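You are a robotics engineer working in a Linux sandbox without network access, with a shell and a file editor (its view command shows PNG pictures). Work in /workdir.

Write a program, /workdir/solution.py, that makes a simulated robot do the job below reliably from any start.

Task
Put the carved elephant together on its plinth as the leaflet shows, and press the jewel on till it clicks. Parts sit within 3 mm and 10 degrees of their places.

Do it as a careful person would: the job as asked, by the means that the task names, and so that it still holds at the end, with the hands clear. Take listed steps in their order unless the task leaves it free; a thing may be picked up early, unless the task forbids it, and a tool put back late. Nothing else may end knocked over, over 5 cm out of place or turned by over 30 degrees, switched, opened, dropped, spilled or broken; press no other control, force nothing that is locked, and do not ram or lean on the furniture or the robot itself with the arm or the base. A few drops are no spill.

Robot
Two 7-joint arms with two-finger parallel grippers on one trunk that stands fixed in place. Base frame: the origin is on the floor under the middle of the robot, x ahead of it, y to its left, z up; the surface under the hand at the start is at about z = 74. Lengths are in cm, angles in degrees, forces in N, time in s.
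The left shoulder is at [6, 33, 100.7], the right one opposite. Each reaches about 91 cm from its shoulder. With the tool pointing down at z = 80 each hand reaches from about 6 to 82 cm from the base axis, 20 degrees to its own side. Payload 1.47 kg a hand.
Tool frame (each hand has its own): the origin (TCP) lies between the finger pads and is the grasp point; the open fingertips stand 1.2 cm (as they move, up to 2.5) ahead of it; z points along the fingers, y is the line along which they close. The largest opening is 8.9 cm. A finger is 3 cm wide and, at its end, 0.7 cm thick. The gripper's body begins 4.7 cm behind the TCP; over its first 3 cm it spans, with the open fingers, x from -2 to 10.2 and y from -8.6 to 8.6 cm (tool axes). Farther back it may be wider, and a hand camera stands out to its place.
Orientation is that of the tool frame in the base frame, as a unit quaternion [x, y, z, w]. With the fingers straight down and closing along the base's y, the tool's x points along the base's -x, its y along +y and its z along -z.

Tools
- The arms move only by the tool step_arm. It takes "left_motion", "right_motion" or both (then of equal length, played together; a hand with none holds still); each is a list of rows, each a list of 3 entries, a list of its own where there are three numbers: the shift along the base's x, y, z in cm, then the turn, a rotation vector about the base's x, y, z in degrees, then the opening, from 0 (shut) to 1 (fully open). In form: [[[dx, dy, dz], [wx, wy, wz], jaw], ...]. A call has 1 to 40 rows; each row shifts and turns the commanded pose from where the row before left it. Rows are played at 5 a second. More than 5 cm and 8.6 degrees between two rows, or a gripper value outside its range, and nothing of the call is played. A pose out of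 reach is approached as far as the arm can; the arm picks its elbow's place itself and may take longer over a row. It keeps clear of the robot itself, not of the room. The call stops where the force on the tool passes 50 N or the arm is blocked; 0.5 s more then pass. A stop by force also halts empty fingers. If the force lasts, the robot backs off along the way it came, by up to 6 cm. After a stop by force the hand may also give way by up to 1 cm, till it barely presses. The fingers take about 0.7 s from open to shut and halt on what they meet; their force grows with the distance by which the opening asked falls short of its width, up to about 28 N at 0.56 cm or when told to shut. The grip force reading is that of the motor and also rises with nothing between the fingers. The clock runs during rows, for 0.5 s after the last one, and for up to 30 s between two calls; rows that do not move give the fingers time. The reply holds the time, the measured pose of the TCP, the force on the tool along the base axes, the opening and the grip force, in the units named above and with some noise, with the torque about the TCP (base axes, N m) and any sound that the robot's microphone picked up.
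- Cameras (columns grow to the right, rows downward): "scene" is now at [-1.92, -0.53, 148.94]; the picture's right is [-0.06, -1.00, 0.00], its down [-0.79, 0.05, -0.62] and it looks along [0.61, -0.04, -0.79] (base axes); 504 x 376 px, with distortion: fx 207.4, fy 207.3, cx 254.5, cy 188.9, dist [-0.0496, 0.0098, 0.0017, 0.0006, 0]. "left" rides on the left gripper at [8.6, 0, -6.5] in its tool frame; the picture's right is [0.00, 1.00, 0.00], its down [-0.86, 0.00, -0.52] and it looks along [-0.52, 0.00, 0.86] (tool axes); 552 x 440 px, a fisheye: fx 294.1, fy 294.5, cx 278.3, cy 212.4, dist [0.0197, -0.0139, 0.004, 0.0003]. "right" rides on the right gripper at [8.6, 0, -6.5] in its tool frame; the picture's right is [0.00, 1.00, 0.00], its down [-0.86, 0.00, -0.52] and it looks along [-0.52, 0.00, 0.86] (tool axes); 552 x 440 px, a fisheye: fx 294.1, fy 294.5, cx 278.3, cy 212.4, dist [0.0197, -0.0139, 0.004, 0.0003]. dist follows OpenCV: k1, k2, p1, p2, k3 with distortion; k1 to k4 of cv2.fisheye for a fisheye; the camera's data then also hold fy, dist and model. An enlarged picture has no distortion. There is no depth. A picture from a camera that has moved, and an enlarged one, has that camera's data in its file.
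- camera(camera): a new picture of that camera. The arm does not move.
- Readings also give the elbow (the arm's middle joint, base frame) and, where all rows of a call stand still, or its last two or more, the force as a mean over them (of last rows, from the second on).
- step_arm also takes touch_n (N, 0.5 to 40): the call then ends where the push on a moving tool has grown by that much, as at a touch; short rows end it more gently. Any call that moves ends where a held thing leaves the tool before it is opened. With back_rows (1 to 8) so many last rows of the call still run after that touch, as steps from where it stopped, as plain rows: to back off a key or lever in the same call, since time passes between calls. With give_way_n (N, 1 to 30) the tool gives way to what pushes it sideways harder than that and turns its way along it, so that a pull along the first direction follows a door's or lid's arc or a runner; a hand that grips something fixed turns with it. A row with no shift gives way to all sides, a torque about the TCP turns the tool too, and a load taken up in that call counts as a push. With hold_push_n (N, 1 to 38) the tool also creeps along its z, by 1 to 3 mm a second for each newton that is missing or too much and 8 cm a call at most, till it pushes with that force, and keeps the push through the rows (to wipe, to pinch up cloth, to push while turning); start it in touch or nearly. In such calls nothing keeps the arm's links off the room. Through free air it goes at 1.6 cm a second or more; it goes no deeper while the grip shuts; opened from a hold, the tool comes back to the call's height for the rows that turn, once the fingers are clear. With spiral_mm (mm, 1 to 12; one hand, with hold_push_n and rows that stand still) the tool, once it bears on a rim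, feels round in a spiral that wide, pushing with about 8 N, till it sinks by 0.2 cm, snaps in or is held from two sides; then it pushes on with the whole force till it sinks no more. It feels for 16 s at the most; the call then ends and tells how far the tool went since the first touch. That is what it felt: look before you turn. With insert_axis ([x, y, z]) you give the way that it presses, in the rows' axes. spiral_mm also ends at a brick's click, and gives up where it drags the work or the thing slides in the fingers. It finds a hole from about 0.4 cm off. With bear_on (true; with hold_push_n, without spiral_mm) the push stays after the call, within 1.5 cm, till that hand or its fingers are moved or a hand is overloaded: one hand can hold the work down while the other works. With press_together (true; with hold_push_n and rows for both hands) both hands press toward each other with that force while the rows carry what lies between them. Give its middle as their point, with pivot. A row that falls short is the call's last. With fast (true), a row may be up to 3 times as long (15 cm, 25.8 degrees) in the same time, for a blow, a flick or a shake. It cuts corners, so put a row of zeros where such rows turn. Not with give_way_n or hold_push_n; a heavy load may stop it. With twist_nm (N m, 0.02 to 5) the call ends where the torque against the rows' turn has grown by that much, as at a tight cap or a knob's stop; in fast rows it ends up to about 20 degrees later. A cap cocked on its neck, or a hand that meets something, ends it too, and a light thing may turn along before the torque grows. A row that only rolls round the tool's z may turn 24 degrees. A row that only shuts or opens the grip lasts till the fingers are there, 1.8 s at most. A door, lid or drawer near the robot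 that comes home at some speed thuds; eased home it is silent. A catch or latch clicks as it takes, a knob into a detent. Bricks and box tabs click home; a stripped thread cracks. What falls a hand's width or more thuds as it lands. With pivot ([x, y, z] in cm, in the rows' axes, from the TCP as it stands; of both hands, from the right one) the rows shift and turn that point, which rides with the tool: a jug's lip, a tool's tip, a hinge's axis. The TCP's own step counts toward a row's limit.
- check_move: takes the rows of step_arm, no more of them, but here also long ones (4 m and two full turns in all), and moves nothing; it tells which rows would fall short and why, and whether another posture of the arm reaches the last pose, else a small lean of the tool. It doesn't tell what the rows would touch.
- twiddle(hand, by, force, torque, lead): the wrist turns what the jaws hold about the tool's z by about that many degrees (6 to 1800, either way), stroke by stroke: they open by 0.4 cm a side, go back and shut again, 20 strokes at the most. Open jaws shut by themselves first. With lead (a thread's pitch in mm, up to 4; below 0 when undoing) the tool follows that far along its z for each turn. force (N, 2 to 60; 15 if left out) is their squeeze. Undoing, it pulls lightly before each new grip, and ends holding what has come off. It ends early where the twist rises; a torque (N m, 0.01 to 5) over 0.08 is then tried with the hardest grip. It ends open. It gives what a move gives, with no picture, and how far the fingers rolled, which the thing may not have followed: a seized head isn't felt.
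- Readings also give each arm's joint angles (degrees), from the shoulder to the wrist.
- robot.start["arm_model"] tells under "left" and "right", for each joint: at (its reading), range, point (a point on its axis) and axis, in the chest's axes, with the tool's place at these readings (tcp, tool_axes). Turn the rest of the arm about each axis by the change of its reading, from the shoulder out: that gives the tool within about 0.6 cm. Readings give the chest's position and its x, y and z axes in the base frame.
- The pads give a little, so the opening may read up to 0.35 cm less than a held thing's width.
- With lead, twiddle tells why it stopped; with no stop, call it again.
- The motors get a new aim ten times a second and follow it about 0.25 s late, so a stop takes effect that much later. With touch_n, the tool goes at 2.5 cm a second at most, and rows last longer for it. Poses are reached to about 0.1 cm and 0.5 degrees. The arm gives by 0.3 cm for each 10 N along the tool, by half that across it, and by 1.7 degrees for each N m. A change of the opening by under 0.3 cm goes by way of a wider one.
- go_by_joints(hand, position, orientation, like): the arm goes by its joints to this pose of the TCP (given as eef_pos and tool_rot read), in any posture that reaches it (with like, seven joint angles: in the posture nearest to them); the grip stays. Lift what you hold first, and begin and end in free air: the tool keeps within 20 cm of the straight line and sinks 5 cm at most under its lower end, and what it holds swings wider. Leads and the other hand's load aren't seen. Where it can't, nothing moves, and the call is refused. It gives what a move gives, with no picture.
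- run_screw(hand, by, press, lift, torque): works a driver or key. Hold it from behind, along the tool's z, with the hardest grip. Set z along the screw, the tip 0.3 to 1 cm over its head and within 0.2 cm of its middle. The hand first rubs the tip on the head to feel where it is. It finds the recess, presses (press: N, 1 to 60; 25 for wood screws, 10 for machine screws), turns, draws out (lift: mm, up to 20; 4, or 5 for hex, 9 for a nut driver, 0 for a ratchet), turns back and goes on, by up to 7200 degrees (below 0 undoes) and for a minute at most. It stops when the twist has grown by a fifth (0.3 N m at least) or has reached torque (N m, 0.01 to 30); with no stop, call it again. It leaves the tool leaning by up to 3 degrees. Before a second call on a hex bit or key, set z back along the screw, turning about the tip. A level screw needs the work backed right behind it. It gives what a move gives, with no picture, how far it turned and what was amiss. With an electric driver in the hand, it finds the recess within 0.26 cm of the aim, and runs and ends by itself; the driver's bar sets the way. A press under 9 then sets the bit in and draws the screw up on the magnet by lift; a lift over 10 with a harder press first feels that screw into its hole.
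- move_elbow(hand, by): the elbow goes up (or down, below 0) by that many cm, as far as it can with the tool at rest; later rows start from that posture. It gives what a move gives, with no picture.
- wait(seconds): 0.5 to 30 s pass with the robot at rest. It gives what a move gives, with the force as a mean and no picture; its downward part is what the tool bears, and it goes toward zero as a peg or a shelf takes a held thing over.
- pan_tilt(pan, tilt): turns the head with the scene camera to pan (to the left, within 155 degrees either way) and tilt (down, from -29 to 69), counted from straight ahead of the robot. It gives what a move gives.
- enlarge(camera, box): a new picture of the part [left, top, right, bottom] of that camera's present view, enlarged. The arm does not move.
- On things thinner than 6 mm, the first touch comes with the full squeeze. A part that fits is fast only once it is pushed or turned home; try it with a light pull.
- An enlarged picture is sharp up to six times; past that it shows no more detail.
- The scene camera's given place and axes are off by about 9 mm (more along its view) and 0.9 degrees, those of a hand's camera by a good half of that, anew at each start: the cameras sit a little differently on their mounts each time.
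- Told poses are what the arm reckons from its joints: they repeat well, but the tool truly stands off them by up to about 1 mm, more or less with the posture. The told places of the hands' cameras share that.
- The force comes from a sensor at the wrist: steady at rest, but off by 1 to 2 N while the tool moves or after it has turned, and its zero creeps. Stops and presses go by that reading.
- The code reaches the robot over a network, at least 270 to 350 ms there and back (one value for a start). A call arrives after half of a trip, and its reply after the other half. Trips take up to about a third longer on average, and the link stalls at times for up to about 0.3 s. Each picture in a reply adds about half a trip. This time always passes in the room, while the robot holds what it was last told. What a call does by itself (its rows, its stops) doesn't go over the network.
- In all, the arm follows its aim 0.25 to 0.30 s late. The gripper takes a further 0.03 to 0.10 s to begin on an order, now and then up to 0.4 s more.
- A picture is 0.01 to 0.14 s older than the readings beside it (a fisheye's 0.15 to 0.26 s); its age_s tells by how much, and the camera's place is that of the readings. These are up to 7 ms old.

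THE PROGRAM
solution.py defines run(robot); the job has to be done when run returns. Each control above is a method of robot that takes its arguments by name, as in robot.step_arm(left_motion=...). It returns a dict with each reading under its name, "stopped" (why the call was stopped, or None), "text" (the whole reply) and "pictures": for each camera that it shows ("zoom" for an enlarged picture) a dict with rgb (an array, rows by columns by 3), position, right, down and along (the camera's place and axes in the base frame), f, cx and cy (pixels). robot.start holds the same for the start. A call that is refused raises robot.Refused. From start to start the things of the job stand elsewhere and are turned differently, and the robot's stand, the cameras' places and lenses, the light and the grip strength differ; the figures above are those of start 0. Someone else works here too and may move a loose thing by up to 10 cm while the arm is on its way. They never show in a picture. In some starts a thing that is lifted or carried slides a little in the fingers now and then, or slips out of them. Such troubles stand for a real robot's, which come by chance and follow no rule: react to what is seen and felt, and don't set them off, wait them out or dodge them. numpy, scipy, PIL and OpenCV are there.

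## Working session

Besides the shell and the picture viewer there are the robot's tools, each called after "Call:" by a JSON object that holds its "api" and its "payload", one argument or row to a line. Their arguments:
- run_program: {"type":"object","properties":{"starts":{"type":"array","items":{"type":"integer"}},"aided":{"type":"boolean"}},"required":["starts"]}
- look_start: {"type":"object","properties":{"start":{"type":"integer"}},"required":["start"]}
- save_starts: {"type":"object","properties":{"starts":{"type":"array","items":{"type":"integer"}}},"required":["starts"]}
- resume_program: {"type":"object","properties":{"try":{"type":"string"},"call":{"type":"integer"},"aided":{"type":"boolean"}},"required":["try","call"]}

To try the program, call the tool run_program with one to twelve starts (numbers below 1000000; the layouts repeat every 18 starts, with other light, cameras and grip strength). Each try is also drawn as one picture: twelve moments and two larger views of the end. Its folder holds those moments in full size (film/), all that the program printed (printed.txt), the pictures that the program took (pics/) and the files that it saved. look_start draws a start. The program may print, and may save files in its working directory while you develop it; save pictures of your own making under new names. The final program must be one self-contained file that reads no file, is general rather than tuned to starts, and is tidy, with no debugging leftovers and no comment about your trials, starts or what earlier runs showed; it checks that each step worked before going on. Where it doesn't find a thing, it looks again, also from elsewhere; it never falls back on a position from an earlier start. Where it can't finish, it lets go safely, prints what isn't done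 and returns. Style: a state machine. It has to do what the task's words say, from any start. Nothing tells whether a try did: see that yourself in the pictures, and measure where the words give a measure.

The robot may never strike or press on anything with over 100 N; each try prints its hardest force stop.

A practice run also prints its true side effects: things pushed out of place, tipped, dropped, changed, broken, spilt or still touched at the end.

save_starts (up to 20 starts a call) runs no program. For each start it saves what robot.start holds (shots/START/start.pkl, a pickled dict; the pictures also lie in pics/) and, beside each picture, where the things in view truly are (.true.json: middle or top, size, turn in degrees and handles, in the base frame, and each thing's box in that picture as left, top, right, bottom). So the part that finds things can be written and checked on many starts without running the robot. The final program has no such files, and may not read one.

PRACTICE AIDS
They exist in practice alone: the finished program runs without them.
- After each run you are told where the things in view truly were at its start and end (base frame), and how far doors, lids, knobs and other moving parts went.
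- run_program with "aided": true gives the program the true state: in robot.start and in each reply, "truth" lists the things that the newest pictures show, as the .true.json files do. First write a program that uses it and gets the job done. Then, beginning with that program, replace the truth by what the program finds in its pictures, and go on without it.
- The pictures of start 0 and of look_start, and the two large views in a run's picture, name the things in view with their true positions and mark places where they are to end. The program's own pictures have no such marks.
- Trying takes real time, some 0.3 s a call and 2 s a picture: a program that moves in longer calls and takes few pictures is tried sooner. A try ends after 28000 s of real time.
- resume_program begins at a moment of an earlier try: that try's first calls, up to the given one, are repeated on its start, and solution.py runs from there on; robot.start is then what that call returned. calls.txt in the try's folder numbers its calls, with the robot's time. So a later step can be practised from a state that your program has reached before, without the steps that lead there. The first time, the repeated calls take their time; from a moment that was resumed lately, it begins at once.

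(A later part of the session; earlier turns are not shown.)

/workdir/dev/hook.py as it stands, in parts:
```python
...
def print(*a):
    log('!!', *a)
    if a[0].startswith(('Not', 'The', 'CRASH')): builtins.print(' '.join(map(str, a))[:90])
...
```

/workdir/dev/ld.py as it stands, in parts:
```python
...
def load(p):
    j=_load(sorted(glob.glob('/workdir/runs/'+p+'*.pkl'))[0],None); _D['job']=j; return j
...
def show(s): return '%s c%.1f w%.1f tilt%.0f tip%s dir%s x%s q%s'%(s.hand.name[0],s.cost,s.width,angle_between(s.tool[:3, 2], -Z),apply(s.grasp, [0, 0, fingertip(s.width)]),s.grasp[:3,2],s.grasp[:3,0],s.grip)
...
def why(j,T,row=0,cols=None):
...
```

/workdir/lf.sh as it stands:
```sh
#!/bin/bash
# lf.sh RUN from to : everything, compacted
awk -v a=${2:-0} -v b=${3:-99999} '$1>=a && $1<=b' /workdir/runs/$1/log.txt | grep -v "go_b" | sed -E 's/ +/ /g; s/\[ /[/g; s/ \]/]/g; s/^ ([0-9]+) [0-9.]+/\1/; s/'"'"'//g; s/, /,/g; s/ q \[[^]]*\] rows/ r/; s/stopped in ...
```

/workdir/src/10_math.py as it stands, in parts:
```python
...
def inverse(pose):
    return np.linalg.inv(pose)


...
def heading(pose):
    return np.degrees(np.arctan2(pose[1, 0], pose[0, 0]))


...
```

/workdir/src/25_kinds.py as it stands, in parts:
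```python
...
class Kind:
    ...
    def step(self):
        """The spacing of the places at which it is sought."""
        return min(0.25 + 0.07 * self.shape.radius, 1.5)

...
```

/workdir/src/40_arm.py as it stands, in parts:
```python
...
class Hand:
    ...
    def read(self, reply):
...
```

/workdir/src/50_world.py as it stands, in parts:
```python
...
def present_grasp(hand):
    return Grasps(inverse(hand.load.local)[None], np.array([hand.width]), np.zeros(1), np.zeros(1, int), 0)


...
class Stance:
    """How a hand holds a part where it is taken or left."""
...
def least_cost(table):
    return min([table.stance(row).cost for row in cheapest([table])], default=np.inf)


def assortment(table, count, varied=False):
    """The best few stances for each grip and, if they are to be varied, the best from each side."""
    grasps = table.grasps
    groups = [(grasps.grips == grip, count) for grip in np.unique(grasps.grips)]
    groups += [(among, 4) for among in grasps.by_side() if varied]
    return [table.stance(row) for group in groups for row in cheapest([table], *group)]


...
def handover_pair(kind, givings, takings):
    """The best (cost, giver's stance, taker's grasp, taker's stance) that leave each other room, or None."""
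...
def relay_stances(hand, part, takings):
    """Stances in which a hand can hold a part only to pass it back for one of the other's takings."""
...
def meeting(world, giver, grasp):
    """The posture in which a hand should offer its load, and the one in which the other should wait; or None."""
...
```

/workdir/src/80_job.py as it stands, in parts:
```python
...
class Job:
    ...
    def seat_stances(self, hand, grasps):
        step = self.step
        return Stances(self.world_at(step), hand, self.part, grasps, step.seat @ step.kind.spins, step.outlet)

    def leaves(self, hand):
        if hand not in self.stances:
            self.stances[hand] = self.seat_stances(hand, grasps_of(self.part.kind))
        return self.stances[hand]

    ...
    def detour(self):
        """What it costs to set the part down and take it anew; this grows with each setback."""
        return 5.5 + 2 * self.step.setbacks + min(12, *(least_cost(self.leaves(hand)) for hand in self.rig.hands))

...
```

```bash
cd /workdir && W=170 ./lf.sh 035_start130 644 740 | grep -v "step" | head -60; echo; W=170 ./lf.sh 035_start136 636 740 | grep -v "step" | head -60
```

```text
645 !! right ear: dropped for test
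645 RECOVER right ear 
645 SEEK right ear 
653 stock ear .89 [73. -23.] MISSING []
653 CHOOSE right ear 
653 LOCATE right ear 
657 fit ear [s,r] moved [.03 -.12 .21 -.47 6.5 .58] d.148 sup [.88 1.] true-est [-.13 -.06 -.12]
657 fit ear [s,r] moved [-.01 -.01 -0. .06 -0. -.02] d.148 sup [.86 1.] true-est [-.13 -.05 -.01]
657 PLAN right ear 
657 stance right cost 4.6 tilt 0 tip [.2 2. -1.1] dir [1. -0. 0.]
657 APPROACH right ear 
661 fit ear [s,r,r] moved [0. -0. -.02 -.05 .01 .01] d.117 sup [.88 1.] true-est [-.11 -.05 -.01]
661 PICK right ear 
666 ROUTE right ear 
668 fit ear [r,s] moved [-.02 -.07 -.01 .28 -.08 .58] d.043 sup [.86 1.] true-est [-.08 .04 0.]
674 fit ear [s,r,l] moved [-.07 .08 -.02 .55 .14 .89] d.072 sup [.87 1.] true-est [-.1 -.06 -.1]
674 stance right cost 4.6 tilt 0 tip [.2 2. -1.1] dir [1. -0. 0.]
674 SET_DOWN right ear 
682 CHOOSE right ear 
682 LOCATE right ear 
684 fit ear [s,r] moved [-.02 .01 .03 .21 .34 -.11] d.136 sup [.91 1.] true-est [-.08 .06 -.02]
684 fit ear [s,r] moved [-0. -0. 0. -.03 .01 -0.] d.136 sup [.92 1.] true-est [-.08 .06 -0.]
684 PLAN right ear 
684 stance right cost 4.5 tilt 0 tip [.2 2. -1.1] dir [1. -0. 0.]
684 APPROACH right ear 
685 fit ear [s,r,r] moved [-0. -0. -0. .09 .01 .01] d.115 sup [.92 1.] true-est [-.08 .06 -0.]
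685 PICK right ear 
689 ROUTE right ear 
691 fit ear [r,s] moved [-.04 -.1 -.03 .27 .27 .22] d.042 sup [.9 1.] true-est [-.08 .06 .01]
696 fit ear [s,r,l] moved [-.04 .03 -.02 -.29 .18 -.15] d.063 sup [.9 1.] true-est [-.03 .09 -.03]
696 stance right cost 4.5 tilt 0 tip [.2 2. -1.1] dir [1. -0. 0.]
696 SET_DOWN right ear 
702 CHOOSE right ear 
702 LOCATE right ear 
704 fit ear [s,r] moved [-.04 .05 -.07 .26 .19 -.01] d.137 sup [.93 1.] true-est [-.03 .06 -.05]
704 fit ear [s,r] moved [-0. -.01 0. -.03 0. -0.] d.136 sup [.92 1.] true-est [-.02 .06 -.01]
704 PLAN right ear 
704 stance right cost 4.5 tilt 0 tip [.2 2. -1.1] dir [1. -0. 0.]
704 APPROACH right ear 
705 fit ear [s,r,r] moved [-0. -0. 0. .06 .01 0.] d.116 sup [.93 1.] true-est [-.02 .06 -.01]
705 PICK right ear 
709 ROUTE right ear 
711 fit ear [r,s] moved [-.04 -.08 -.02 .23 .19 .21] d.042 sup [.89 1.] true-est [-.1 .12 .11]
716 fit ear [s,r,l] moved [-.03 .03 -.01 .09 .46 -.21] d.063 sup [.9 1.] true-est [-.03 .1 .03]
716 stance right cost 4.5 tilt 0 tip [.2 2. -1.1] dir [1. -0. 0.]
716 SET_DOWN right ear 
722 CHOOSE right ear 
722 LOCATE right ear 
724 fit ear [s,r] moved [-.05 -0. .01 .62 .4 -.15] d.137 sup [.93 1.] true-est [-.08 .05 -.05]
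724 fit ear [s,r] moved [-0. -.01 0. -.02 .01 -.01] d.137 sup [.93 1.] true-est [-.08 .05 -.01]
724 PLAN right ear 
724 stance right cost 4.5 tilt 0 tip [.2 2. -1.1] dir [1. -0. 0.]
724 APPROACH right ear 
725 fit ear [s,r,r] moved [-0. 0. 0. .05 .01 0.] d.116 sup [.93 1.] true-est [-.08 .06 -.01]
725 PICK right ear 
730 ROUTE right ear 
732 fit ear [r,s] moved [-.03 -.09 -.06 .47 .39 -.02] d.042 sup [.88 1.] true-est [-.03 .13 .09]
737 fit ear [s,r,l] moved [-.05 .05 -.04 -.03 .33 -.1] d.063 sup [.88 1.] true-est [-.03 .11 0.]
737 stance right cost 4.5 tilt 0 tip [.2 2. -1.1] dir [1. -0. 0.]
737 SET_DOWN right ear 

636 !! right ear: dropped for test
636 RECOVER right ear 
636 SEEK right ear 
644 stock ear .81 [52. 3.] MISSING []
644 CHOOSE right ear 
644 LOCATE right ear 
647 fit ear [s,l,r] moved [-.02 -.01 .13 -.28 -.59 -.4] d.136 sup [.74 1.] true-est [.08 .16 -.09]
647 PLAN right ear 
647 stance right cost 1.2 tilt 33 tip [0. 1.54 .22] dir [0. -.26 -.97]
647 APPROACH right ear 
651 fit ear [s,l,r,r] moved [-0. .03 .02 .3 .32 .07] d.131 sup [.74 1.] true-est [.09 .15 -.08]
651 PICK right ear 
655 ROUTE right ear 
657 fit ear [r,s] moved [-.01 .05 -.06 .76 .07 .37] d.053 sup [.85 .89] true-est [.04 .22 -.11]
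657 stance right cost 1.2 tilt 33 tip [0. 1.54 .22] dir [0. -.26 -.97]
657 SET_DOWN right ear 
663 CHOOSE right ear 
663 LOCATE right ear 
670 fit ear [s,l,r,r] moved [.66 -.7 -.74 16.67 1.56 2.98] d.069 sup [.28 .99] true-est [-.12 .73 -.93]
670 fit ear [s,l,r,r] moved [-.01 .04 .05 .11 .01 -.03] d.075 sup [.87 1.] true-est [-.01 .01 -.03]
670 PLAN right ear 
670 stance left cost 3.4 tilt 0 tip [.2 2. -1.1] dir [1. -0. 0.]
670 APPROACH right ear 
676 fit ear [s,l,r,r,l] moved [0. .01 .02 -.27 -0. -.01] d.063 sup [.87 1.] true-est [-.01 -0. -.03]
676 PICK right ear 
681 ROUTE right ear 
683 fit ear [l,s] moved [-.02 .05 -.06 .34 .45 -.56] d.044 sup [.78 1.] true-est [-.04 -.13 .04]
690 fit ear [s,l,r,r] moved [-.04 -.03 -.06 -.39 .08 -.08] d.071 sup [.78 1.] true-est [.07 -.08 .02]
690 stance left cost 3.4 tilt 0 tip [.2 2. -1.1] dir [1. -0. 0.]
690 SET_DOWN right ear 
700 CHOOSE right ear 
700 LOCATE right ear 
703 fit ear [s,l,r] moved [-.07 -.03 .02 .41 .47 -.88] d.124 sup [.85 1.] true-est [-.01 .01 -.06]
703 fit ear [s,l,r] moved [-0. .03 .01 -.11 .01 -.02] d.124 sup [.85 1.] true-est [.01 -.01 -.02]
703 PLAN right ear 
703 stance left cost 3.3 tilt 0 tip [.2 2. -1.1] dir [1. -0. 0.]
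703 APPROACH right ear 
705 fit ear [s,l,r,l] moved [-0. .01 .01 .06 0. -.01] d.107 sup [.87 1.] true-est [.01 -.03 -.02]
705 PICK right ear 
709 ROUTE right ear 
711 fit ear [l,s] moved [-.02 .01 -.03 .21 .22 -.38] d.044 sup [.79 1.] true-est [-.08 -.07 -.03]
717 fit ear [s,l,r,r] moved [.02 .02 -.01 -.3 -.39 .48] d.070 sup [.82 1.] true-est [.01 -.07 -0.]
717 stance left cost 3.3 tilt 0 tip [.2 2. -1.1] dir [1. -0. 0.]
717 SET_DOWN right ear 
723 CHOOSE right ear 
723 LOCATE right ear 
726 fit ear [s,l,r] moved [-.06 -.07 -.01 .62 .65 -1.03] d.123 sup [.84 1.] true-est [-.02 -.05 -.05]
726 fit ear [s,l,r] moved [-0. .02 .01 -.21 .01 -.02] d.123 sup [.84 1.] true-est [-.01 -.06 -.02]
726 PLAN right ear 
726 stance left cost 3.3 tilt 0 tip [.2 2. -1.1] dir [1. -0. 0.]
726 APPROACH right ear 
728 fit ear [s,l,r,l] moved [-0. 0. .01 -.03 0. -.01] d.107 sup [.86 1.] true-est [-.01 -.07 -.02]
728 PICK right ear 
733 ROUTE right ear 
735 fit ear [l,s] moved [-.05 .05 -.04 .28 .32 -.59] d.044 sup [.8 1.] true-est [-.07 -.06 -.03]
```

```bash
cd /workdir && sed -n 130,440p src/50_world.py
```

```text
            if np.isfinite(weights[route[:-1], route[1:]]).all():
                return list(stops[route[1:]])
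        return None


@dataclass
class Grasps:
    """Ways to hold a part: the tool's pose in the part's frame, the width, a cost and the number of the grip.

    A grasp that is only planned will come out a little differently, so the arm needs some reach to spare.
    """
    tools: np.ndarray
    widths: np.ndarray
    costs: np.ndarray
    grips: np.ndarray
    spare: float = 0.8

    def by_side(self):
        """Which grasps belong together, being of one grip and coming from one side."""
        keys = np.column_stack([self.grips, self.tools[:, :3, 2].round(2)])
        return [(keys == key).all(1) for key in np.unique(keys, axis=0)]


def opening_for(width):
    return np.minimum(width + 0.9, FULL_OPENING)


@cache
def grasps_of(kind):
    rows = []
    for number, (middle, closing, width, cost, ticklish) in enumerate(kind.grips):
        base = shift(*middle) @ swing(Y, closing)
        turned = np.concatenate([base @ turns(Y, np.arange(0, 360, 15)) @ turn(Z, flip) for flip in (0, 180)])
        for deep, aside in itertools.product((0.2, 0.3, 0.41, 0.6, 0.9, 1.5, 2.4), (0, -0.6, 0.6, -1, 1, -1.2, 1.2)):
            unsafe = ticklish * (0.6 / min(deep, 1.5 - abs(aside)) - 0.4) + 0.3 * abs(aside)
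            rows += [(tool, width, cost + unsafe, number) for tool in turned @ shift(aside, 0, deep - fingertip(width))]
    tools, widths, costs, grips = map(np.array, zip(*rows))
    fingers = carried(tools, gripper_balls(opening_for(widths))).reshape(-1, 4)
    gaps = (kind.shape.distance(fingers[:, :3], fingers[:, 3] + 0.6) - fingers[:, 3]).reshape(len(tools), -1).min(1)
    costs = costs + 10 * np.maximum(0, 0.4 - gaps)
    return Grasps(*(values[gaps > 0.3] for values in (tools, widths, costs, grips)))


def present_grasp(hand):
    return Grasps(inverse(hand.load.local)[None], np.array([hand.width]), np.zeros(1), np.zeros(1, int), 0)


@dataclass
class Stance:
    """How a hand holds a part where it is taken or left."""
    hand: Hand
    part_pose: np.ndarray
    grasp: np.ndarray
    width: float
    posture: np.ndarray
    cost: float = 0.0
    grip: int = 0

    @property
    def opening(self):
        return opening_for(self.width)

    @property
    def tool(self):
        return self.part_pose @ self.grasp


class Stances:
    """The stances of one hand for each grasp and each of some poses of a part, examined only when needed.

    The empty hand comes and goes along its fingers.  The part comes and goes along its outlet, and upward beyond.
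    """
    BACK_OFF, LIFT, GRAZE = 7.0, 5.0, -0.05

    def __init__(self, world, hand, part, grasps, poses, outlet):
        self.world, self.hand, self.part = world, hand, part
        self.grasps, self.poses, self.outlet = grasps, poses, outlet
        self.costs = np.array([self.estimate(pose @ grasps.tools) for pose in poses]).T
        self.examined = np.isinf(self.costs)
        self.postures = {}

    def estimate(self, tools):
        rise = tools[:, 2, :3]
        bottom = (tools[:, 2, 3] + rise[:, 2] * fingertip(self.grasps.widths) - 1.5 * np.abs(rise[:, 0])
                  - (opening_for(self.grasps.widths) / 2 + 0.5) * np.abs(rise[:, 1]))
        stretch = self.hand.arm.stretch(tools)
        possible = (rise[:, 2] < 0.1) & (bottom > self.world.table.pose[2, 3] - 0.05) & (stretch < Arm.LONGEST)
        across = np.maximum(0, -10 - tools[:, 1, 3] * np.sign(self.hand.arm.shoulder[1]))
        costs = 0.8 * (1 + rise[:, 2]) + 0.2 * (1 - rise[:, 0]) + 0.15 * across
        for failed in self.hand.mishaps:
            costs += np.maximum(0, 4 - length(((tools - failed) * (4, 4, 4, 1)).reshape(-1, 16)))
        return np.where(possible, costs, np.inf)

    def examine(self, rows):
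        """Works out the true cost of the most promising stance for each of the grasps."""
        columns = self.costs[rows].argmin(1)
        fresh = ~self.examined[rows, columns]
        rows, columns = rows[fresh], columns[fresh]
        self.examined[rows, columns] = True
        tools = self.poses[columns] @ self.grasps.tools[rows]
        widths = self.grasps.widths[rows]
        shut, opened = (carried(tools, gripper_balls(opening)) for opening in (widths, opening_for(widths)))
        moves = [(opened, 0.12 * back, -back * tools[:, :3, 2]) for back in (0, 1.5, 3.5, self.BACK_OFF)]
        way_out = [*np.linspace(0, self.outlet, 2 + int(length(self.outlet) / 3.3)),
                   self.outlet + self.LIFT / 2 * Z, self.outlet + self.LIFT * Z]
        moves += [(shut, max(0.15, 0.06 * length(move)), np.tile(move, (len(rows), 1))) for move in way_out]
        gaps = np.ones(len(rows))
        for grippers, margin, move in moves:
            live = np.flatnonzero(gaps >= self.GRAZE)
            moved = grippers[live] + np.insert(move[live], 3, 0, axis=1)[:, None]
            gaps[live] = np.minimum(gaps[live], self.world.clearance(moved, [self.part], 1.4, feeling=True) - margin)
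        self.costs[rows, columns] += np.interp(gaps, (self.GRAZE, 0.15, 0.5), (10, 1.8, 0), left=np.inf)

        rows, columns, tools = (values[gaps >= self.GRAZE] for values in (rows, columns, tools))
        parked = self.hand.other.balls(REST_POSTURE[None])[0]
        postures, costs = self.world.postures(self.hand, tools, parked)
        back, up = self.BACK_OFF + self.grasps.spare, self.LIFT + self.grasps.spare
        for end in (tools @ shift(0, 0, -back), shifted(tools, self.outlet + up * Z)):
            live = np.flatnonzero(np.isfinite(costs))
            ends, changes = self.hand.arm.follow(end[live], postures[live])
            free = self.world.arm_clearance(self.hand, ends, parked, links_only=True) > 1
            costs[live] += np.where(free & (changes < 50), 0, np.inf)
        self.costs[rows, columns] += costs
        self.postures.update(zip(zip(rows, columns), postures))

    def proven(self, rows):
        return np.where(self.examined[rows], self.costs[rows], np.inf)

    def stance(self, row):
        column, grasps = self.proven(row).argmin(), self.grasps
        return Stance(self.hand, self.poses[column], grasps.tools[row], grasps.widths[row],
                      self.postures[row, column], self.costs[row, column] + grasps.costs[row], grasps.grips[row])


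def taking_stances(world, hand, part, pose):
    return Stances(world, hand, part, grasps_of(part.kind), pose @ part.kind.spins, 2 * Z)


def cheapest(tables, among=True, count=1):
    """The numbers of so many grasps, among some or all, that do about best in all the tables of stances."""
    rows = np.flatnonzero(np.isfinite(tables[0].costs).any(1) & among)
    if not len(rows):
        return rows
    own = tables[0].grasps.costs[rows]
    for patience in itertools.count(0.0, 0.15):
        hoped = own + sum(table.costs[rows].min(1) for table in tables)
        proven = own + sum(table.proven(rows).min(1) for table in tables)
        best = np.argsort(proven)[:count]
        pending = np.flatnonzero((hoped < proven) & (hoped < proven[best[-1]] - patience))
        if not len(pending):
            return rows[best[np.isfinite(proven[best])]]
        batch = rows[pending[np.argsort(hoped[pending])[:200]]]
        for table in tables:
            table.examine(batch)
            batch = batch[np.isfinite(table.costs[batch].min(1))]


def least_cost(table):
    return min([table.stance(row).cost for row in cheapest([table])], default=np.inf)


def assortment(table, count, varied=False):
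    """The best few stances for each grip and, if they are to be varied, the best from each side."""
    grasps = table.grasps
    groups = [(grasps.grips == grip, count) for grip in np.unique(grasps.grips)]
    groups += [(among, 4) for among in grasps.by_side() if varied]
    return [table.stance(row) for group in groups for row in cheapest([table], *group)]


def direct_plans(takes, leaves):
    """The cost and the first stance of the best way, if any, to take and leave a part with one grasp."""
    return [(takes.stance(row).cost + leaves.stance(row).cost, takes.stance(row)) for row in cheapest([leaves, takes])]


def handover_pair(kind, givings, takings):
    """The best (cost, giver's stance, taker's grasp, taker's stance) that leave each other room, or None."""
    best = None
    spins = kind.spins[::max(1, len(kind.spins) // 8)]
    takings = [(stance, spin @ stance.grasp) for stance in takings for spin in spins]
    if not givings or not takings:
        return None
    tools = np.array([grasp for _, grasp in takings])
    opened = gripper_balls([stance.opening for stance, _ in takings])
    opened[:, -len(PALM_BALLS):, 3] += 0.7
    costs = np.array([stance.cost for stance, _ in takings])
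    for giving in sorted(givings, key=lambda stance: stance.cost):
        totals = giving.cost + costs + 0.5 * (1 + tools[:, :3, 2] @ giving.grasp[:3, 2])
        rows = np.flatnonzero((tools[:, :3, 2] @ giving.grasp[:3, 2] < 0.3) & (totals < (best[0] if best else np.inf)))
        gaps = np.ones(len(rows))
        for giver_back, taker_back in ((0, 0), (0, 2), (2, 0), (0, 5), (5, 0)):
            giver = carried(giving.grasp, gripper_balls([giving.opening])[0] - (0, 0, giver_back, 0))
            gaps = np.minimum(gaps, ball_gaps(carried(tools[rows], opened[rows] - (0, 0, taker_back, 0)), giver))
            rows, gaps = rows[gaps > 0.4], gaps[gaps > 0.4]
        for row, total in zip(rows, totals[rows] + 2 * (1 - gaps)):
            if best is None or total < best[0]:
                best = total, giving, tools[row], takings[row][0]
    return best


def relay_stances(hand, part, takings):
    """Stances in which a hand can hold a part only to pass it back for one of the other's takings."""
    grasps = grasps_of(part.kind)
    for among in grasps.by_side():
        row = np.where(among, grasps.costs, np.inf).argmin()
        held = Stance(hand, part.pose, grasps.tools[row], grasps.widths[row], None, grasps.costs[row],
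                      grasps.grips[row])
        pair = handover_pair(part.kind, [held], takings)
        if pair:
            yield replace(held, cost=pair[0] + 1)


def meeting(world, giver, grasp):
    """The posture in which a hand should offer its load, and the one in which the other should wait; or None."""
    taker = giver.other
    poses = np.tile(np.eye(4), (1500, 1, 1))
    poses[:, :3, :3] = Rotation.random(len(poses), random_state=0).as_matrix()
    poses[:, :3, 3] = world.front * X + np.random.default_rng(0).uniform((12, -25, 86), (28, 25, 104), (len(poses), 3))
    offers, takes = poses @ inverse(giver.load.local), poses @ grasp
    natural = sum((tools[:, :3, 2] * unit(poses[:, :3, 3] - hand.arm.shoulder - 25 * Z)).sum(1)
                  for hand, tools in ((giver, offers), (taker, takes)))
    rows = np.argsort(-natural)[:200]
    offers, takes = offers[rows], takes[rows]
    giving, giver_costs = world.postures(giver, offers, NO_BALLS)
    taking, taker_costs = world.postures(taker, takes, NO_BALLS)
    waiting, advance = taker.arm.follow(takes @ shift(0, 0, -Stances.BACK_OFF), taking)
    leaving, retreat = giver.arm.follow(offers @ shift(0, 0, -Stances.BACK_OFF), giving)
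    costs = giver_costs + taker_costs + (advance + retreat) / 50 + 0.06 * (poses[rows, 2, 3] - poses[rows, 0, 3])
    for row in np.argsort(costs)[:np.isfinite(costs).sum()]:
        stands = ((giver, np.array([giving[row], leaving[row]])), (taker, np.array([taking[row], waiting[row]])))
        bulks = [hand.balls(postures)[0, -hand.bulk:] for hand, postures in stands]
        if ball_gaps(*bulks) > 1 and all(world.arm_clearance(*stand, NO_BALLS).min() > 2.5 for stand in stands):
            return giving[row], waiting[row]
    return None


def slanted_tools(yaws, pitches, rolls):
    return np.array([turn(Z, yaw) @ turn(Y, 180 + pitch) @ turn(X, roll)
                     for yaw, pitch, roll in grid(yaws, pitches, rolls)])


def dragging_stances(world, part):
    """Stances for pressing shut fingers on top of a low part, each with a free shift along the table.

    They press behind the middle, or the part would tip over.
    """
    skin, table = apply(part.pose, part.shape.skin), world.table.pose
    points = apply(part.pose, part.shape.points)
    top = points[points[:, 2] > points[:, 2].max() - 0.05].mean(0)
    if part.bottom > table[2, 3] + 0.9 or top[2] > table[2, 3] + 3.2:
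        return
    tools = slanted_tools(range(0, 360, 30), range(-60, 61, 15), (-25, 0, 25))
    corners = np.sign(tools[:, 2, :3].round(3)) * (1.45, 0.35, fingertip(0))
    tools = shifted(tools, top + np.einsum("nij,nj->ni", tools[:, :3, :3], corners))
    for bearing, far in grid(range(0, 360, 30), (4, 8)):
        move = apply(turn(Z, bearing), far * X)
        gaps = world.clearance(np.insert(skin + np.linspace(0, move, 9)[:, None] + 0.5 * Z, 3, 0, axis=2), [part])
        inside = (TABLE_HALF - np.abs(apply(inverse(table), skin + move)))[:, :2].min()
        if gaps.min() > min(gaps[0], 0.4) - 0.1 and inside > 2.5:
            presses = Grasps(inverse(part.pose) @ shifted(tools, -0.2 * unit(move)), *np.zeros((3, len(tools))))
            for hand in world.hands:
                options = Stances(world, hand, part, presses, part.pose[None], move)
                yield from ((options.stance(row), move) for row in cheapest([options]))


def open_spots(world, hand, side):
    """Places on the table with room for a hand's load, first the handy ones near some y."""
    part, table = hand.load, world.table.pose
    spots = apply(table, grid(np.arange(-24, 5, 2), np.arange(-30, 31, 2), [0]))
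    skins = np.vstack([apply(thing.pose, thing.shape.skin) for thing in world.known(part)[1:]])
    room = (cdist(spots[:, :2], skins[:, :2]) - 0.3 * (skins[:, 2] - table[2, 3])).min(1)
    merits = (np.minimum(room, 7) - 0.12 * length((spots - (52, side, 0))[:, :2])
              - 0.3 * np.maximum(0, world.front + 16 - spots[:, 0]))
    merits[room < 0.7 * part.shape.radius] = -np.inf
    while np.isfinite(merits).any():
        spot = spots[merits.argmax()]
        merits[length(spots - spot) < 7] = -np.inf
        yield spot


def resting_stances(world, hand, side):
    """Stances for laying a hand's load on open table, each with the pose it will rest in."""
    part = hand.load
    gripper = carried(inverse(part.local), np.vstack(gripper_balls([hand.width, opening_for(hand.width)])))
    for spot, quarter in itertools.product(open_spots(world, hand, side), (0, 180, 90, 270)):
        rests = np.array([shift(*spot) @ part.kind.resting(down, quarter + yaw) @ spin for down in part.kind.rests
                          for yaw in (0, -30, 30) for spin in part.kind.spins])
        drops = np.maximum(0, spot[2] + 0.15 - lowest(carried(rests, gripper)))
        rests, drops = (values[drops <= min(drops.min() + 0.05, 0.8)] for values in (rests, drops))
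        if len(rests):
            options = Stances(world, hand, part, present_grasp(hand), shifted(rests, np.outer(drops, Z)), 2 * Z)
            if len(cheapest([options])):
                yield options.stance(0), rests[options.proven(0).argmin()]


def leaning_stances(world, hand, side):
    """The same for a load that cannot be laid flat as it is held: it is brought low, to settle by itself."""
    part = hand.load
    tools = slanted_tools(range(0, 360, 45), range(-60, 61, 20), range(-40, 41, 20))
    tools = shifted(tools, np.outer(0.1 - lowest(carried(tools, hand.tool_balls())), Z))
    heights = (tools @ part.local @ np.append(part.shape.centre, 1))[:, 2]
    for spot in open_spots(world, hand, side):
        poses = shifted(tools[heights <= np.quantile(heights, 0.25)], spot) @ part.local
        options = Stances(world, hand, part, present_grasp(hand), shifted(poses, 0.3 * Z), 2 * Z)
        if len(cheapest([options])):
            yield options.stance(0), poses[options.proven(0).argmin()]
```

```bash
cd /workdir && export OMP_NUM_THREADS=1 OPENBLAS_NUM_THREADS=1 && cat > v/t3.py <<'E'
exec(open('/workdir/dev/ld.py').read())
for p in sys.argv[1:]:
    j=load(p); hand,part=j.hand,j.part; print('==',p,hand.name,j.step.name,j.step.setbacks,'plinth',j.steps[0].part.centre,heading(j.steps[0].part.pose))
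    for h in j.rig.hands:
        A=assortment(j.leaves(h),30,True); print(h.name,'leaves',len(A)); 
        seen=set()
        for s in sorted(A,key=lambda s:s.cost):
            k=(s.grip,tuple(s.grasp[:3,2].round(2)))
            if k not in seen: seen.add(k); print('   ',show(s))
    held = Stance(hand, part.pose, inverse(part.local), hand.width, hand.posture); print('held',show(held))
    t=j.seat_stances(hand,present_grasp(hand)); print('direct',least_cost(t),'detour',j.detour())
    for name,tk in (('plain',assortment(j.leaves(hand.other),30)),('varied',assortment(j.leaves(hand.other),30,True)),('relay',list(relay_stances(hand.other,part,assortment(j.leaves(hand),30,True))))):
        pair=handover_pair(part.kind,[held],tk); print(name,len(tk),pair and (round(pair[0],1),show(pair[3]),meeting(j.world,hand,pair[2]) is not None))
E
python3 v/t3.py 035_start130/s0666_ROUTE 035_start136/s0655_ROUTE 035_start136/s0681_ROUTE
```

```text
== 035_start130/s0666_ROUTE right right ear 2 plinth [62.9  -5.86 74.92] 99.31274741250303
left leaves 96
    l c1.5 w0.6 tilt30 tip[-0.    2.87  0.78] dir[-0.    0.5  -0.87] x[-0.    0.87  0.5 ] q0
    l c1.7 w0.6 tilt15 tip[-0.    2.77  0.66] dir[-0.    0.26 -0.97] x[-0.    0.97  0.26] q0
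    l c2.0 w0.6 tilt45 tip[-0.    3.04  0.87] dir[-0.    0.71 -0.71] x[-0.    0.71  0.71] q0
    l c2.0 w0.6 tilt0 tip[-0.    2.7   0.39] dir[ 0. -0. -1.] x[-0.  1. -0.] q0
    l c2.6 w0.6 tilt60 tip[-0.    2.72  1.37] dir[-0.    0.87 -0.5 ] x[-0.    0.5   0.87] q0
    l c2.9 w0.6 tilt0 tip[-0.   3.5 -2.6] dir[ 0. -0. -1.] x[-0.  1. -0.] q1
    l c3.8 w0.6 tilt15 tip[-0.    3.81 -2.27] dir[-0.    0.26 -0.97] x[-0.    0.97  0.26] q1
    l c7.9 w0.6 tilt75 tip[-0.    2.59  1.8 ] dir[-0.    0.97 -0.26] x[-0.    0.26  0.97] q0
    l c11.6 w0.6 tilt30 tip[-0.    3.74 -1.76] dir[-0.    0.5  -0.87] x[-0.    0.87  0.5 ] q1
right leaves 96
    r c1.5 w0.6 tilt30 tip[-0.    2.87  0.78] dir[-0.    0.5  -0.87] x[-0.    0.87  0.5 ] q0
    r c1.7 w0.6 tilt15 tip[-0.    2.77  0.66] dir[-0.    0.26 -0.97] x[-0.    0.97  0.26] q0
    r c2.3 w0.6 tilt45 tip[-0.    3.04  0.87] dir[-0.    0.71 -0.71] x[-0.    0.71  0.71] q0
    r c2.8 w0.6 tilt60 tip[-0.    2.72  1.37] dir[-0.    0.87 -0.5 ] x[-0.    0.5   0.87] q0
    r c2.9 w0.6 tilt0 tip[0.  1.7 0.5] dir[ 0. -0. -1.] x[-0.  1. -0.] q0
    r c3.4 w0.6 tilt0 tip[-0.   3.5 -3.5] dir[ 0. -0. -1.] x[-0.  1. -0.] q1
    r c3.8 w0.6 tilt15 tip[-0.    3.81 -2.27] dir[-0.    0.26 -0.97] x[-0.    0.97  0.26] q1
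    r c8.2 w0.6 tilt75 tip[-0.    2.59  1.8 ] dir[-0.    0.97 -0.26] x[-0.    0.26  0.97] q0
    r c11.6 w0.6 tilt30 tip[-0.    3.74 -1.76] dir[-0.    0.5  -0.87] x[-0.    0.87  0.5 ] q1
held r c0.0 w5.2 tilt0 tip[ 0.2   2.03 -1.06] dir[ 1. -0. -0.] x[ 0.  1. -0.] q0
direct inf detour 10.974926741811286
plain 60 None
varied 96 None
relay 16 (np.float64(6.4), 'l c5.1 w0.6 tilt90 tip[ 0.  1. -2.] dir[ 0. -1.  0.] x[ 0. -0. -1.] q1', True)
== 035_start136/s0655_ROUTE right right ear 1 plinth [67.96 -1.22 74.94] 96.54743197739616
left leaves 92
    l c1.5 w0.6 tilt30 tip[-0.    2.87  0.78] dir[-0.    0.5  -0.87] x[-0.    0.87  0.5 ] q0
    l c1.7 w0.6 tilt15 tip[-0.    2.77  0.66] dir[-0.    0.26 -0.97] x[-0.    0.97  0.26] q0
    l c1.8 w0.6 tilt45 tip[-0.    3.04  0.87] dir[-0.    0.71 -0.71] x[-0.    0.71  0.71] q0
    l c2.7 w0.6 tilt60 tip[-0.    2.72  1.37] dir[-0.    0.87 -0.5 ] x[-0.    0.5   0.87] q0
    l c3.2 w0.6 tilt0 tip[0.   0.7  0.39] dir[ 0. -0. -1.] x[-0.  1. -0.] q0
    l c3.8 w0.6 tilt15 tip[-0.    3.81 -2.27] dir[-0.    0.26 -0.97] x[-0.    0.97  0.26] q1
    l c7.0 w0.6 tilt75 tip[-0.    2.3   1.88] dir[-0.    0.97 -0.26] x[-0.    0.26  0.97] q0
    l c11.6 w0.6 tilt30 tip[-0.    3.74 -1.76] dir[-0.    0.5  -0.87] x[-0.    0.87  0.5 ] q1
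right leaves 60
    r c1.5 w0.6 tilt30 tip[-0.    2.87  0.78] dir[-0.    0.5  -0.87] x[-0.    0.87  0.5 ] q0
    r c1.8 w0.6 tilt45 tip[-0.    3.04  0.87] dir[-0.    0.71 -0.71] x[-0.    0.71  0.71] q0
    r c2.7 w0.6 tilt60 tip[-0.    2.72  1.37] dir[-0.    0.87 -0.5 ] x[-0.    0.5   0.87] q0
    r c7.0 w0.6 tilt75 tip[-0.    2.3   1.88] dir[-0.    0.97 -0.26] x[-0.    0.26  0.97] q0
    r c8.4 w0.6 tilt15 tip[-0.    1.75  0.61] dir[-0.    0.26 -0.97] x[-0.    0.97  0.26] q0
    r c11.6 w0.6 tilt30 tip[-0.    3.74 -1.76] dir[-0.    0.5  -0.87] x[-0.    0.87  0.5 ] q1
held r c0.0 w0.5 tilt34 tip[-0.01  1.53  0.26] dir[ 0.   -0.26 -0.97] x[-0.    0.97 -0.26] q0
direct inf detour 8.956018998239871
plain 60 None
varied 92 None
relay 15 None
== 035_start136/s0681_ROUTE left right ear 2 plinth [67.96 -1.22 74.94] 96.54743197739616
left leaves 92
    l c1.5 w0.6 tilt30 tip[-0.    2.87  0.78] dir[-0.    0.5  -0.87] x[-0.    0.87  0.5 ] q0
    l c1.7 w0.6 tilt15 tip[-0.    2.77  0.66] dir[-0.    0.26 -0.97] x[-0.    0.97  0.26] q0
    l c1.8 w0.6 tilt45 tip[-0.    3.04  0.87] dir[-0.    0.71 -0.71] x[-0.    0.71  0.71] q0
    l c2.7 w0.6 tilt60 tip[-0.    2.72  1.37] dir[-0.    0.87 -0.5 ] x[-0.    0.5   0.87] q0
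    l c3.2 w0.6 tilt0 tip[0.   0.7  0.39] dir[ 0. -0. -1.] x[-0.  1. -0.] q0
    l c3.8 w0.6 tilt15 tip[-0.    3.81 -2.27] dir[-0.    0.26 -0.97] x[-0.    0.97  0.26] q1
    l c7.0 w0.6 tilt75 tip[-0.    2.3   1.88] dir[-0.    0.97 -0.26] x[-0.    0.26  0.97] q0
    l c11.6 w0.6 tilt30 tip[-0.    3.74 -1.76] dir[-0.    0.5  -0.87] x[-0.    0.87  0.5 ] q1
right leaves 60
    r c1.5 w0.6 tilt30 tip[-0.    2.87  0.78] dir[-0.    0.5  -0.87] x[-0.    0.87  0.5 ] q0
    r c1.8 w0.6 tilt45 tip[-0.    3.04  0.87] dir[-0.    0.71 -0.71] x[-0.    0.71  0.71] q0
    r c2.7 w0.6 tilt60 tip[-0.    2.72  1.37] dir[-0.    0.87 -0.5 ] x[-0.    0.5   0.87] q0
    r c7.0 w0.6 tilt75 tip[-0.    2.3   1.88] dir[-0.    0.97 -0.26] x[-0.    0.26  0.97] q0
    r c8.4 w0.6 tilt15 tip[-0.    1.75  0.61] dir[-0.    0.26 -0.97] x[-0.    0.97  0.26] q0
    r c11.6 w0.6 tilt30 tip[-0.    3.74 -1.76] dir[-0.    0.5  -0.87] x[-0.    0.87  0.5 ] q1
held l c0.0 w5.2 tilt0 tip[ 0.25  2.04 -1.16] dir[ 1. -0. -0.] x[-0. -1.  0.] q0
direct inf detour 10.956018998239871
plain 36 None
varied 60 None
relay 15 (np.float64(6.2), 'r c5.1 w0.6 tilt90 tip[ 0.  1. -2.] dir[ 0. -1.  0.] x[ 0. -0. -1.] q1', True)
```

```bash
cd /workdir && export OMP_NUM_THREADS=1 OPENBLAS_NUM_THREADS=1 && sed -n 1,129p src/50_world.py && cat > v/t4.py <<'E'
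exec(open('/workdir/dev/ld.py').read())
j=load('035_start136/s0655_ROUTE'); hand,part=j.hand,j.part
t=j.seat_stances(hand,present_grasp(hand)); print(t.costs); why(j,t)
for x in j.world.things: print(x.kind.name,x.centre,x.parent and x.parent.kind and x.parent.kind.name)
E
python3 v/t4.py
```

```text
# ---------------------------------------------------------------- planning

WALL_GAP = 1.1
TRUNK_RADIUS = 19.0
LEAFLET_ROOM = Shape(("paper", np.vstack([box((-1.0, 18), (-22, 22), [0]), box((12.5, 15), (-22, 22), [28])])))
NARROW, FAR = 0.8, 3.0
THIN = 0.9


class Setback(Exception):
    """A step did not work."""


@dataclass
class World:
    """What is known of the table, the things on it and the robot.  Walls stand behind it and to its right."""
    hands: list
    table: Thing
    things: list

    @property
    def front(self):
        return self.table.pose[0, 3] - TABLE_HALF[0]

    def known(self, *without):
        return [self.table] + [thing for thing in self.things if thing not in without]

    def scene(self, *without):
        return self.known(*without) + [finger for hand in self.hands for finger in hand.fingers]

    def of(self, kind):
        return [thing for thing in self.things if thing.kind is kind]

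    def clearance(self, moving, without=(), reach=FAR, feeling=False):
        """The least gap between each set of balls and the room; beyond the reach it is not worked out.

        Fingertips that feel their way may touch the table.
        """
        flat = moving.reshape(-1, 4)
        points, radii = flat[:, :3], flat[:, 3]
        x, y, z = apply(inverse(self.table.pose), points).T
        above = np.where(feeling & (radii < 0.4), 0.5 + 4 * (z - radii), z - radii)
        gaps = np.minimum(above, np.minimum(TABLE_HALF[0] - x, TABLE_HALF[1] + y) + WALL_GAP - radii)
        low, high = points.min(0, initial=np.inf), points.max(0, initial=-np.inf)
        for thing in self.known(*without)[1:]:
            shape, pose = LEAFLET_ROOM if thing.kind is LEAFLET else thing.shape, thing.pose
            centre = apply(pose, shape.centre)
            if box_distance(centre, low, high) < shape.radius + reach + 6:
                near = np.flatnonzero(length(points - centre) - radii < shape.radius + reach)
                distance = shape.distance(apply(inverse(pose), points[near]), radii[near] + reach)
                gaps[near] = np.minimum(gaps[near], distance - radii[near])
        return np.minimum(gaps.reshape(moving.shape[:-1]).min(-1), reach)

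    def arm_clearance(self, hand, postures, others, links_only=False):
        """The least gap, in each posture, between an arm with its load and itself, the room or the other balls."""
        tips, palm, links = np.split(hand.balls(postures), [-hand.bulk, -len(hand.arm.links)], axis=1)
        gripper = palm if links_only else np.concatenate([tips[:, ::6], palm], 1)
        outer = np.concatenate([gripper, links[:, hand.arm.links >= 5]], 1)
        exposed = [links[:, hand.arm.links > 2]] + ([] if links_only else [tips, palm])
        return np.minimum.reduce([self.clearance(np.concatenate(exposed, 1), [hand.load, hand.other.load]),
                                  (length(outer[..., :2]) - outer[..., 3]).min(1) - TRUNK_RADIUS,
                                  ball_gaps(gripper, links[:, hand.arm.links < 5]),
                                  ball_gaps(np.concatenate([gripper, links], 1), others) - 1.5])

    def postures(self, hand, tools, others, haste=0.0):
        """For each tool pose the best posture in which the links are clear, and its cost."""
        options, costs = hand.arm.solve(tools)
        costs = costs + haste * np.abs(options - hand.posture).max(-1)
        postures, result = np.zeros((len(tools), 7)), np.full(len(tools), np.inf)
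        order = np.argsort(costs, 1)
        for rank in (0, 1, 2, 3, 4, 6, 8, 11, 15):
            rows = np.flatnonzero(np.isinf(result) & np.isfinite(costs[np.arange(len(tools)), order[:, rank]]))
            tried = postures[rows] = options[rows, order[rows, rank]]
            gaps = self.arm_clearance(hand, tried, others, links_only=True)
            result[rows] = np.where(gaps > 1.2, costs[rows, order[rows, rank]] + 0.3 * (FAR - gaps), np.inf)
        return postures, result

    def way(self, hand, goal, margin=2.5):
        """Postures that lead to the goal through free air, or None.  Near its ends the margin may be less.

        A hand that is at work is given more room, so that the way back stays open when it has moved a little.
        A load is kept low and, unless the way has to be narrow, well inside the table's edge.
        """
        ends = np.array([hand.posture, goal])
        others = hand.other.balls() + (0, 0, 0, margin - NARROW if hand.other.load else 0)
        end_tools, end_gaps = hand.arm.forward(ends)[0], self.arm_clearance(hand, ends, others)
        brink = min(self.front + 14, end_tools[:, 0, 3].min() - 3) if hand.load and margin > NARROW else -np.inf

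        def roomy(postures):
            places = hand.arm.forward(postures)[0][:, :3, 3]
            needed = np.minimum(end_gaps, 1.5) - 0.2 + 0.06 * margin * length(places[:, None] - end_tools[:, :3, 3])
            clear = self.arm_clearance(hand, postures, others) >= np.minimum(needed.min(1), margin)
            return clear & (places[:, 0] > brink)

        def passable(first, last):
            if any(length(refused - [first, last]).max() < 10 for refused in hand.arm.refused):
                return False
            postures = np.linspace(first, last, 3 + int(length((last - first) * hand.arm.LEVERS) / 1.5))
            places = hand.arm.forward(postures)[0][:, :3, 3]
            straight = np.linspace(places[0], places[-1], len(places))
            return (length(places - straight).max() < 17 and places[:, 2].min() > straight[:, 2].min() - 3
                    and roomy(postures[2::5]).all() and roomy(postures[1:-1]).all())

        if end_gaps[1] < 0.2:
            return None
        if passable(*ends):
            return [goal]
        inward = unit((hand.arm.shoulder * (1, 0.5, 1) - end_tools[:, :3, 3]) * (1, 1, 0))
        raised = [hand.arm.follow(shifted(end_tools, up * Z + back * inward), ends)[0]
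                  for up, back in ((6, 0), (3, 12), (10, 4), (18, 10))]
        random = np.random.default_rng(len(hand.arm.refused))
        blends = random.dirichlet((0.5, 0.5, 0.5), 100) @ np.vstack([ends, REST_POSTURE])
        blends += random.normal(0, 14, blends.shape)
        stops = np.clip(np.vstack([*raised, *hand.trail[-8:], blends]), *(hand.arm.limits + [[8], [-8]]))
        stops = np.vstack([ends, stops[roomy(stops) & (stops[:, 3] > 35)]])
        weights = length((stops[:, None] - stops) * hand.arm.LEVERS) + 15
        if hand.load:
            weights += 3 * np.maximum(0, hand.arm.forward(stops)[0][:, 2, 3] - end_tools[:, 2, 3].max())
        checked = set()
        while len(checked) < 150:
            distances, previous = dijkstra(weights, indices=0, return_predecessors=True)
            if np.isinf(distances[1]):
                break
            route = [1]
            while route[0]:
                route.insert(0, previous[route[0]])
            for a, b in set(zip(route, route[1:])) - checked:
                checked.add((a, b))
                weights[a, b] = 0.7 * weights[a, b] if passable(stops[a], stops[b]) else np.inf
[[inf]]
0 [-0.26 -0.03 -0.96] [[0. 0. 0. 0. 0. 0. 0.]] [inf] [(np.float64(inf), array([27., 58., -6., 20., -1., 96., 22.]), np.float64(3.0)), (np.float64(inf), array([27., 59., -6., 16., -1., 99., 22.]), np.float64(3.0))] [0.44 1.77 3.   3.  ]
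leaflet [85.36 -3.56 87.49] table
plinth [67.96 -1.22 74.94] table
saddle [67.98 -1.26 85.18] body
body [67.72  0.62 84.36] plinth
head [66.83  8.71 85.59] body
leg [66.86 -4.39 78.09] plinth
leg [69.75 -4.09 78.08] plinth
leg [66.13  1.58 78.14] plinth
jewel [ 45.04 -29.52  75.63] table
cup [54.45  4.2  75.46] table
ear holder [ 57.03 -24.97  76.59] table
leg holder [64.61 23.63 74.99] table
tusk rest [ 81.85 -35.71  74.87] table
tusk [69.14 10.62 83.81] head
tusk [64.23 10.3  83.75] head
leg [69.1   1.94 78.12] plinth
tail [ 63.81 -32.58  74.55] table
ear [64.51  6.16 85.94] head
ear [51.49  3.12 82.49] None
```

```bash
cd /workdir && W=175 ./lf.sh 035_start131 843 1010 | grep -v " step " | grep -v -E "RECOVER|SEEK|CHOOSE" | head -64
```

```text
844 !! cup: dropped for test
854 stock cup .83 [59. -12.] MISSING []
854 LOCATE cup 
859 fit cup [s,l,r] moved [-.05 -.21 .05 -3.44 9.04 3.6] d.126 sup [.87 1.] true-est [-.03 -.04 .12]
859 PLAN cup 
859 stance left cost 1.1 tilt 13 tip [-.16 -.16 2.37] dir [-.18 -.18 .97]
859 APPROACH cup 
864 fit cup [s,l,r,l] moved [-0. -.02 .14 -.22 .09 -.01] d.107 sup [.8 1.] true-est [-.04 -.06 .18]
864 PICK cup 
868 ROUTE cup 
870 fit cup [l,s] moved [-.06 -.06 .1 -.53 .53 -.03] d.042 sup [.48 1.] true-est [.08 -.15 .25]
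875 fit cup [s,l,r] moved [.1 .08 .17 .32 2.58 .14] d.074 sup [.54 1.] true-est [.05 .07 .43]
875 fit cup [s,l,r] moved [-.04 .03 .01 .69 1.05 -.21] d.074 sup [.52 1.] true-est [.06 .07 .44]
875 stance right cost .3 tilt 0 tip [0. 0. 0.] dir [0. 0. -1.]
875 HAND_OVER cup 
886 fit cup [s,l,r] moved [-0. -.06 -.06 -.45 -1.54 .42] d.065 sup [.57 1.] true-est [0. .35 -.11]
891 ROUTE cup 
893 fit cup [r,s] moved [-.06 .05 -.08 -1.12 -1.04 -.02] d.041 sup [.49 .94] true-est [-.09 .46 .04]
896 fit cup [s,l,r] moved [.24 -.29 -.25 -6.92 -7.19 .45] d.063 sup [.53 1.] true-est [-.02 .08 .07]
896 fit cup [s,l,r] moved [.02 -.07 -.06 -2.32 -.11 .49] d.063 sup [.53 1.] true-est [0. .02 .08]
896 stance right cost .3 tilt 13 tip [-.2 .18 .51] dir [-.14 .18 -.97]
896 CARRY cup 
902 fit cup [s,r] moved [-0. -.01 .02 .26 .36 -.03] d.092 sup [.48 1.] ref [.75 .41] err [.09 6.92 .59] true-est [.03 .03 -.01]
903 ALIGN cup 
912 fit cup [s,r,l,l] moved [.15 -.11 -.03 -3.84 -5.67 .28] d.063 sup [.5 1.] ref [.81 .33] err [.25 1.87 6.54] true-est [.04 -0. .05]
912 fit cup [s,r,l,l] moved [.02 -.07 -.09 -5.84 -3.45 -.45] d.061 sup [.47 1.] ref [.81 .33] err [.39 1.79 12.97] true-est [-.05 .05 .16]
912 !! cup: the part has shifted in the fingers
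922 ROUTE cup 
924 fit cup [r,s] moved [-.02 .01 -0. -.11 -.13 -.09] d.043 sup [.5 1.] true-est [-.09 .08 .11]
929 fit cup [s,r,l] moved [-.17 .12 .16 8.48 9.67 1.79] d.066 sup [.52 .99] true-est [-.01 .04 -.03]
929 fit cup [s,r,l] moved [-.15 .13 .15 4.54 6.45 .21] d.065 sup [.57 .95] true-est [-0. .06 -.17]
929 stance right cost .3 tilt 7 tip [-.06 .11 .34] dir [-.01 .12 -.99]
929 CARRY cup 
934 fit cup [s,r] moved [.03 -.02 -.02 -.54 -.52 -.01] d.085 sup [.6 .96] ref [.78 .45] err [.19 6.94 .85] true-est [0. .05 -.22]
935 ALIGN cup 
944 fit cup [s,r,l,l] moved [.04 -.05 -.02 -2.05 -2.26 -1.31] d.064 sup [.58 1.] ref [.81 .27] err [.08 1.81 3.32] true-est [-.04 -.02 -.08]
944 fit cup [s,r,l,l] moved [-.01 .01 -.03 .82 .04 -.53] d.064 sup [.56 1.] ref [.81 .26] err [.09 1.78 3.04] true-est [-.03 -.03 -.05]
955 fit cup [s,l,r,l,l] moved [.12 -.12 .05 -3.93 -4.62 -1.19] d.058 sup [.52 1.] ref [.83 .27] err [.15 1.96 6.08] true-est [-.05 -.01 -.12]
955 fit cup [s,l,r,l,l] moved [.05 -.01 .01 -.46 -1.79 .22] d.058 sup [.52 1.] ref [.82 .27] err [.18 1.96 7.71] true-est [-.06 -.01 -.12]
955 !! cup: the part has shifted in the fingers
965 ROUTE cup 
967 fit cup [r,s] moved [-.02 .02 -.03 .41 .54 .11] d.043 sup [.56 1.] true-est [-0. .03 -.11]
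973 fit cup [s,r,l] moved [-.03 -.11 -.15 -7.72 -2.57 2.21] d.067 sup [.57 .99] true-est [-.1 -.06 .09]
973 fit cup [s,r,l] moved [.07 -.05 -.06 -1.27 .11 1.3] d.067 sup [.58 .96] true-est [-.1 .02 .13]
973 stance right cost .3 tilt 25 tip [-.21 .3 .7] dir [-.19 .37 -.91]
973 CARRY cup 
980 fit cup [s,r] moved [.01 -.01 .01 -.08 -.08 -.01] d.101 sup [.52 .95] ref [.77 .33] err [.08 6.89 .33] true-est [-.04 .13 .05]
981 ALIGN cup 
987 fit cup [s,r,l,l] moved [.1 .14 -.02 2.91 -3.89 -.73] d.079 sup [.51 .94] ref [.82 .33] err [.26 1.92 4.7] true-est [-.06 .17 .12]
987 fit cup [s,r,l,l] moved [.03 .13 .02 3.89 -1.43 -.7] d.079 sup [.56 .93] ref [.82 .33] err [.38 1.95 8.54] true-est [-.08 .19 .1]
987 !! cup: the part has shifted in the fingers
997 ROUTE cup 
999 fit cup [r,s] moved [-.01 .01 -0. -.01 .05 -.05] d.042 sup [.54 .93] true-est [-.09 .15 .04]
1004 1815.5 fit cup [s,r,l] moved [.06 -.23 -.12 -4.43 -2. -2.75] d.069 sup [.53 1.] true-est [-.06 .07 .28]
1004 1815.5 fit cup [s,r,l] moved [0. -.04 -.01 -1.22 -.22 -.39] d.069 sup [.54 1.] true-est [-.06 .06 .29]
1004 1815.5 stance right cost .3 tilt 28 tip [-.32 .28 .87] dir [-.33 .33 -.88]
1004 1815.5 CARRY cup 
1009 1827.4 fit cup [s,r] moved [0. 0. -0. .09 .12 -.11] d.106 sup [.53 1.] ref [.76 .33] err [.09 6.93 .28] true-est [-.04 .12 .22]
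1010 1832.6 ALIGN cup 
```

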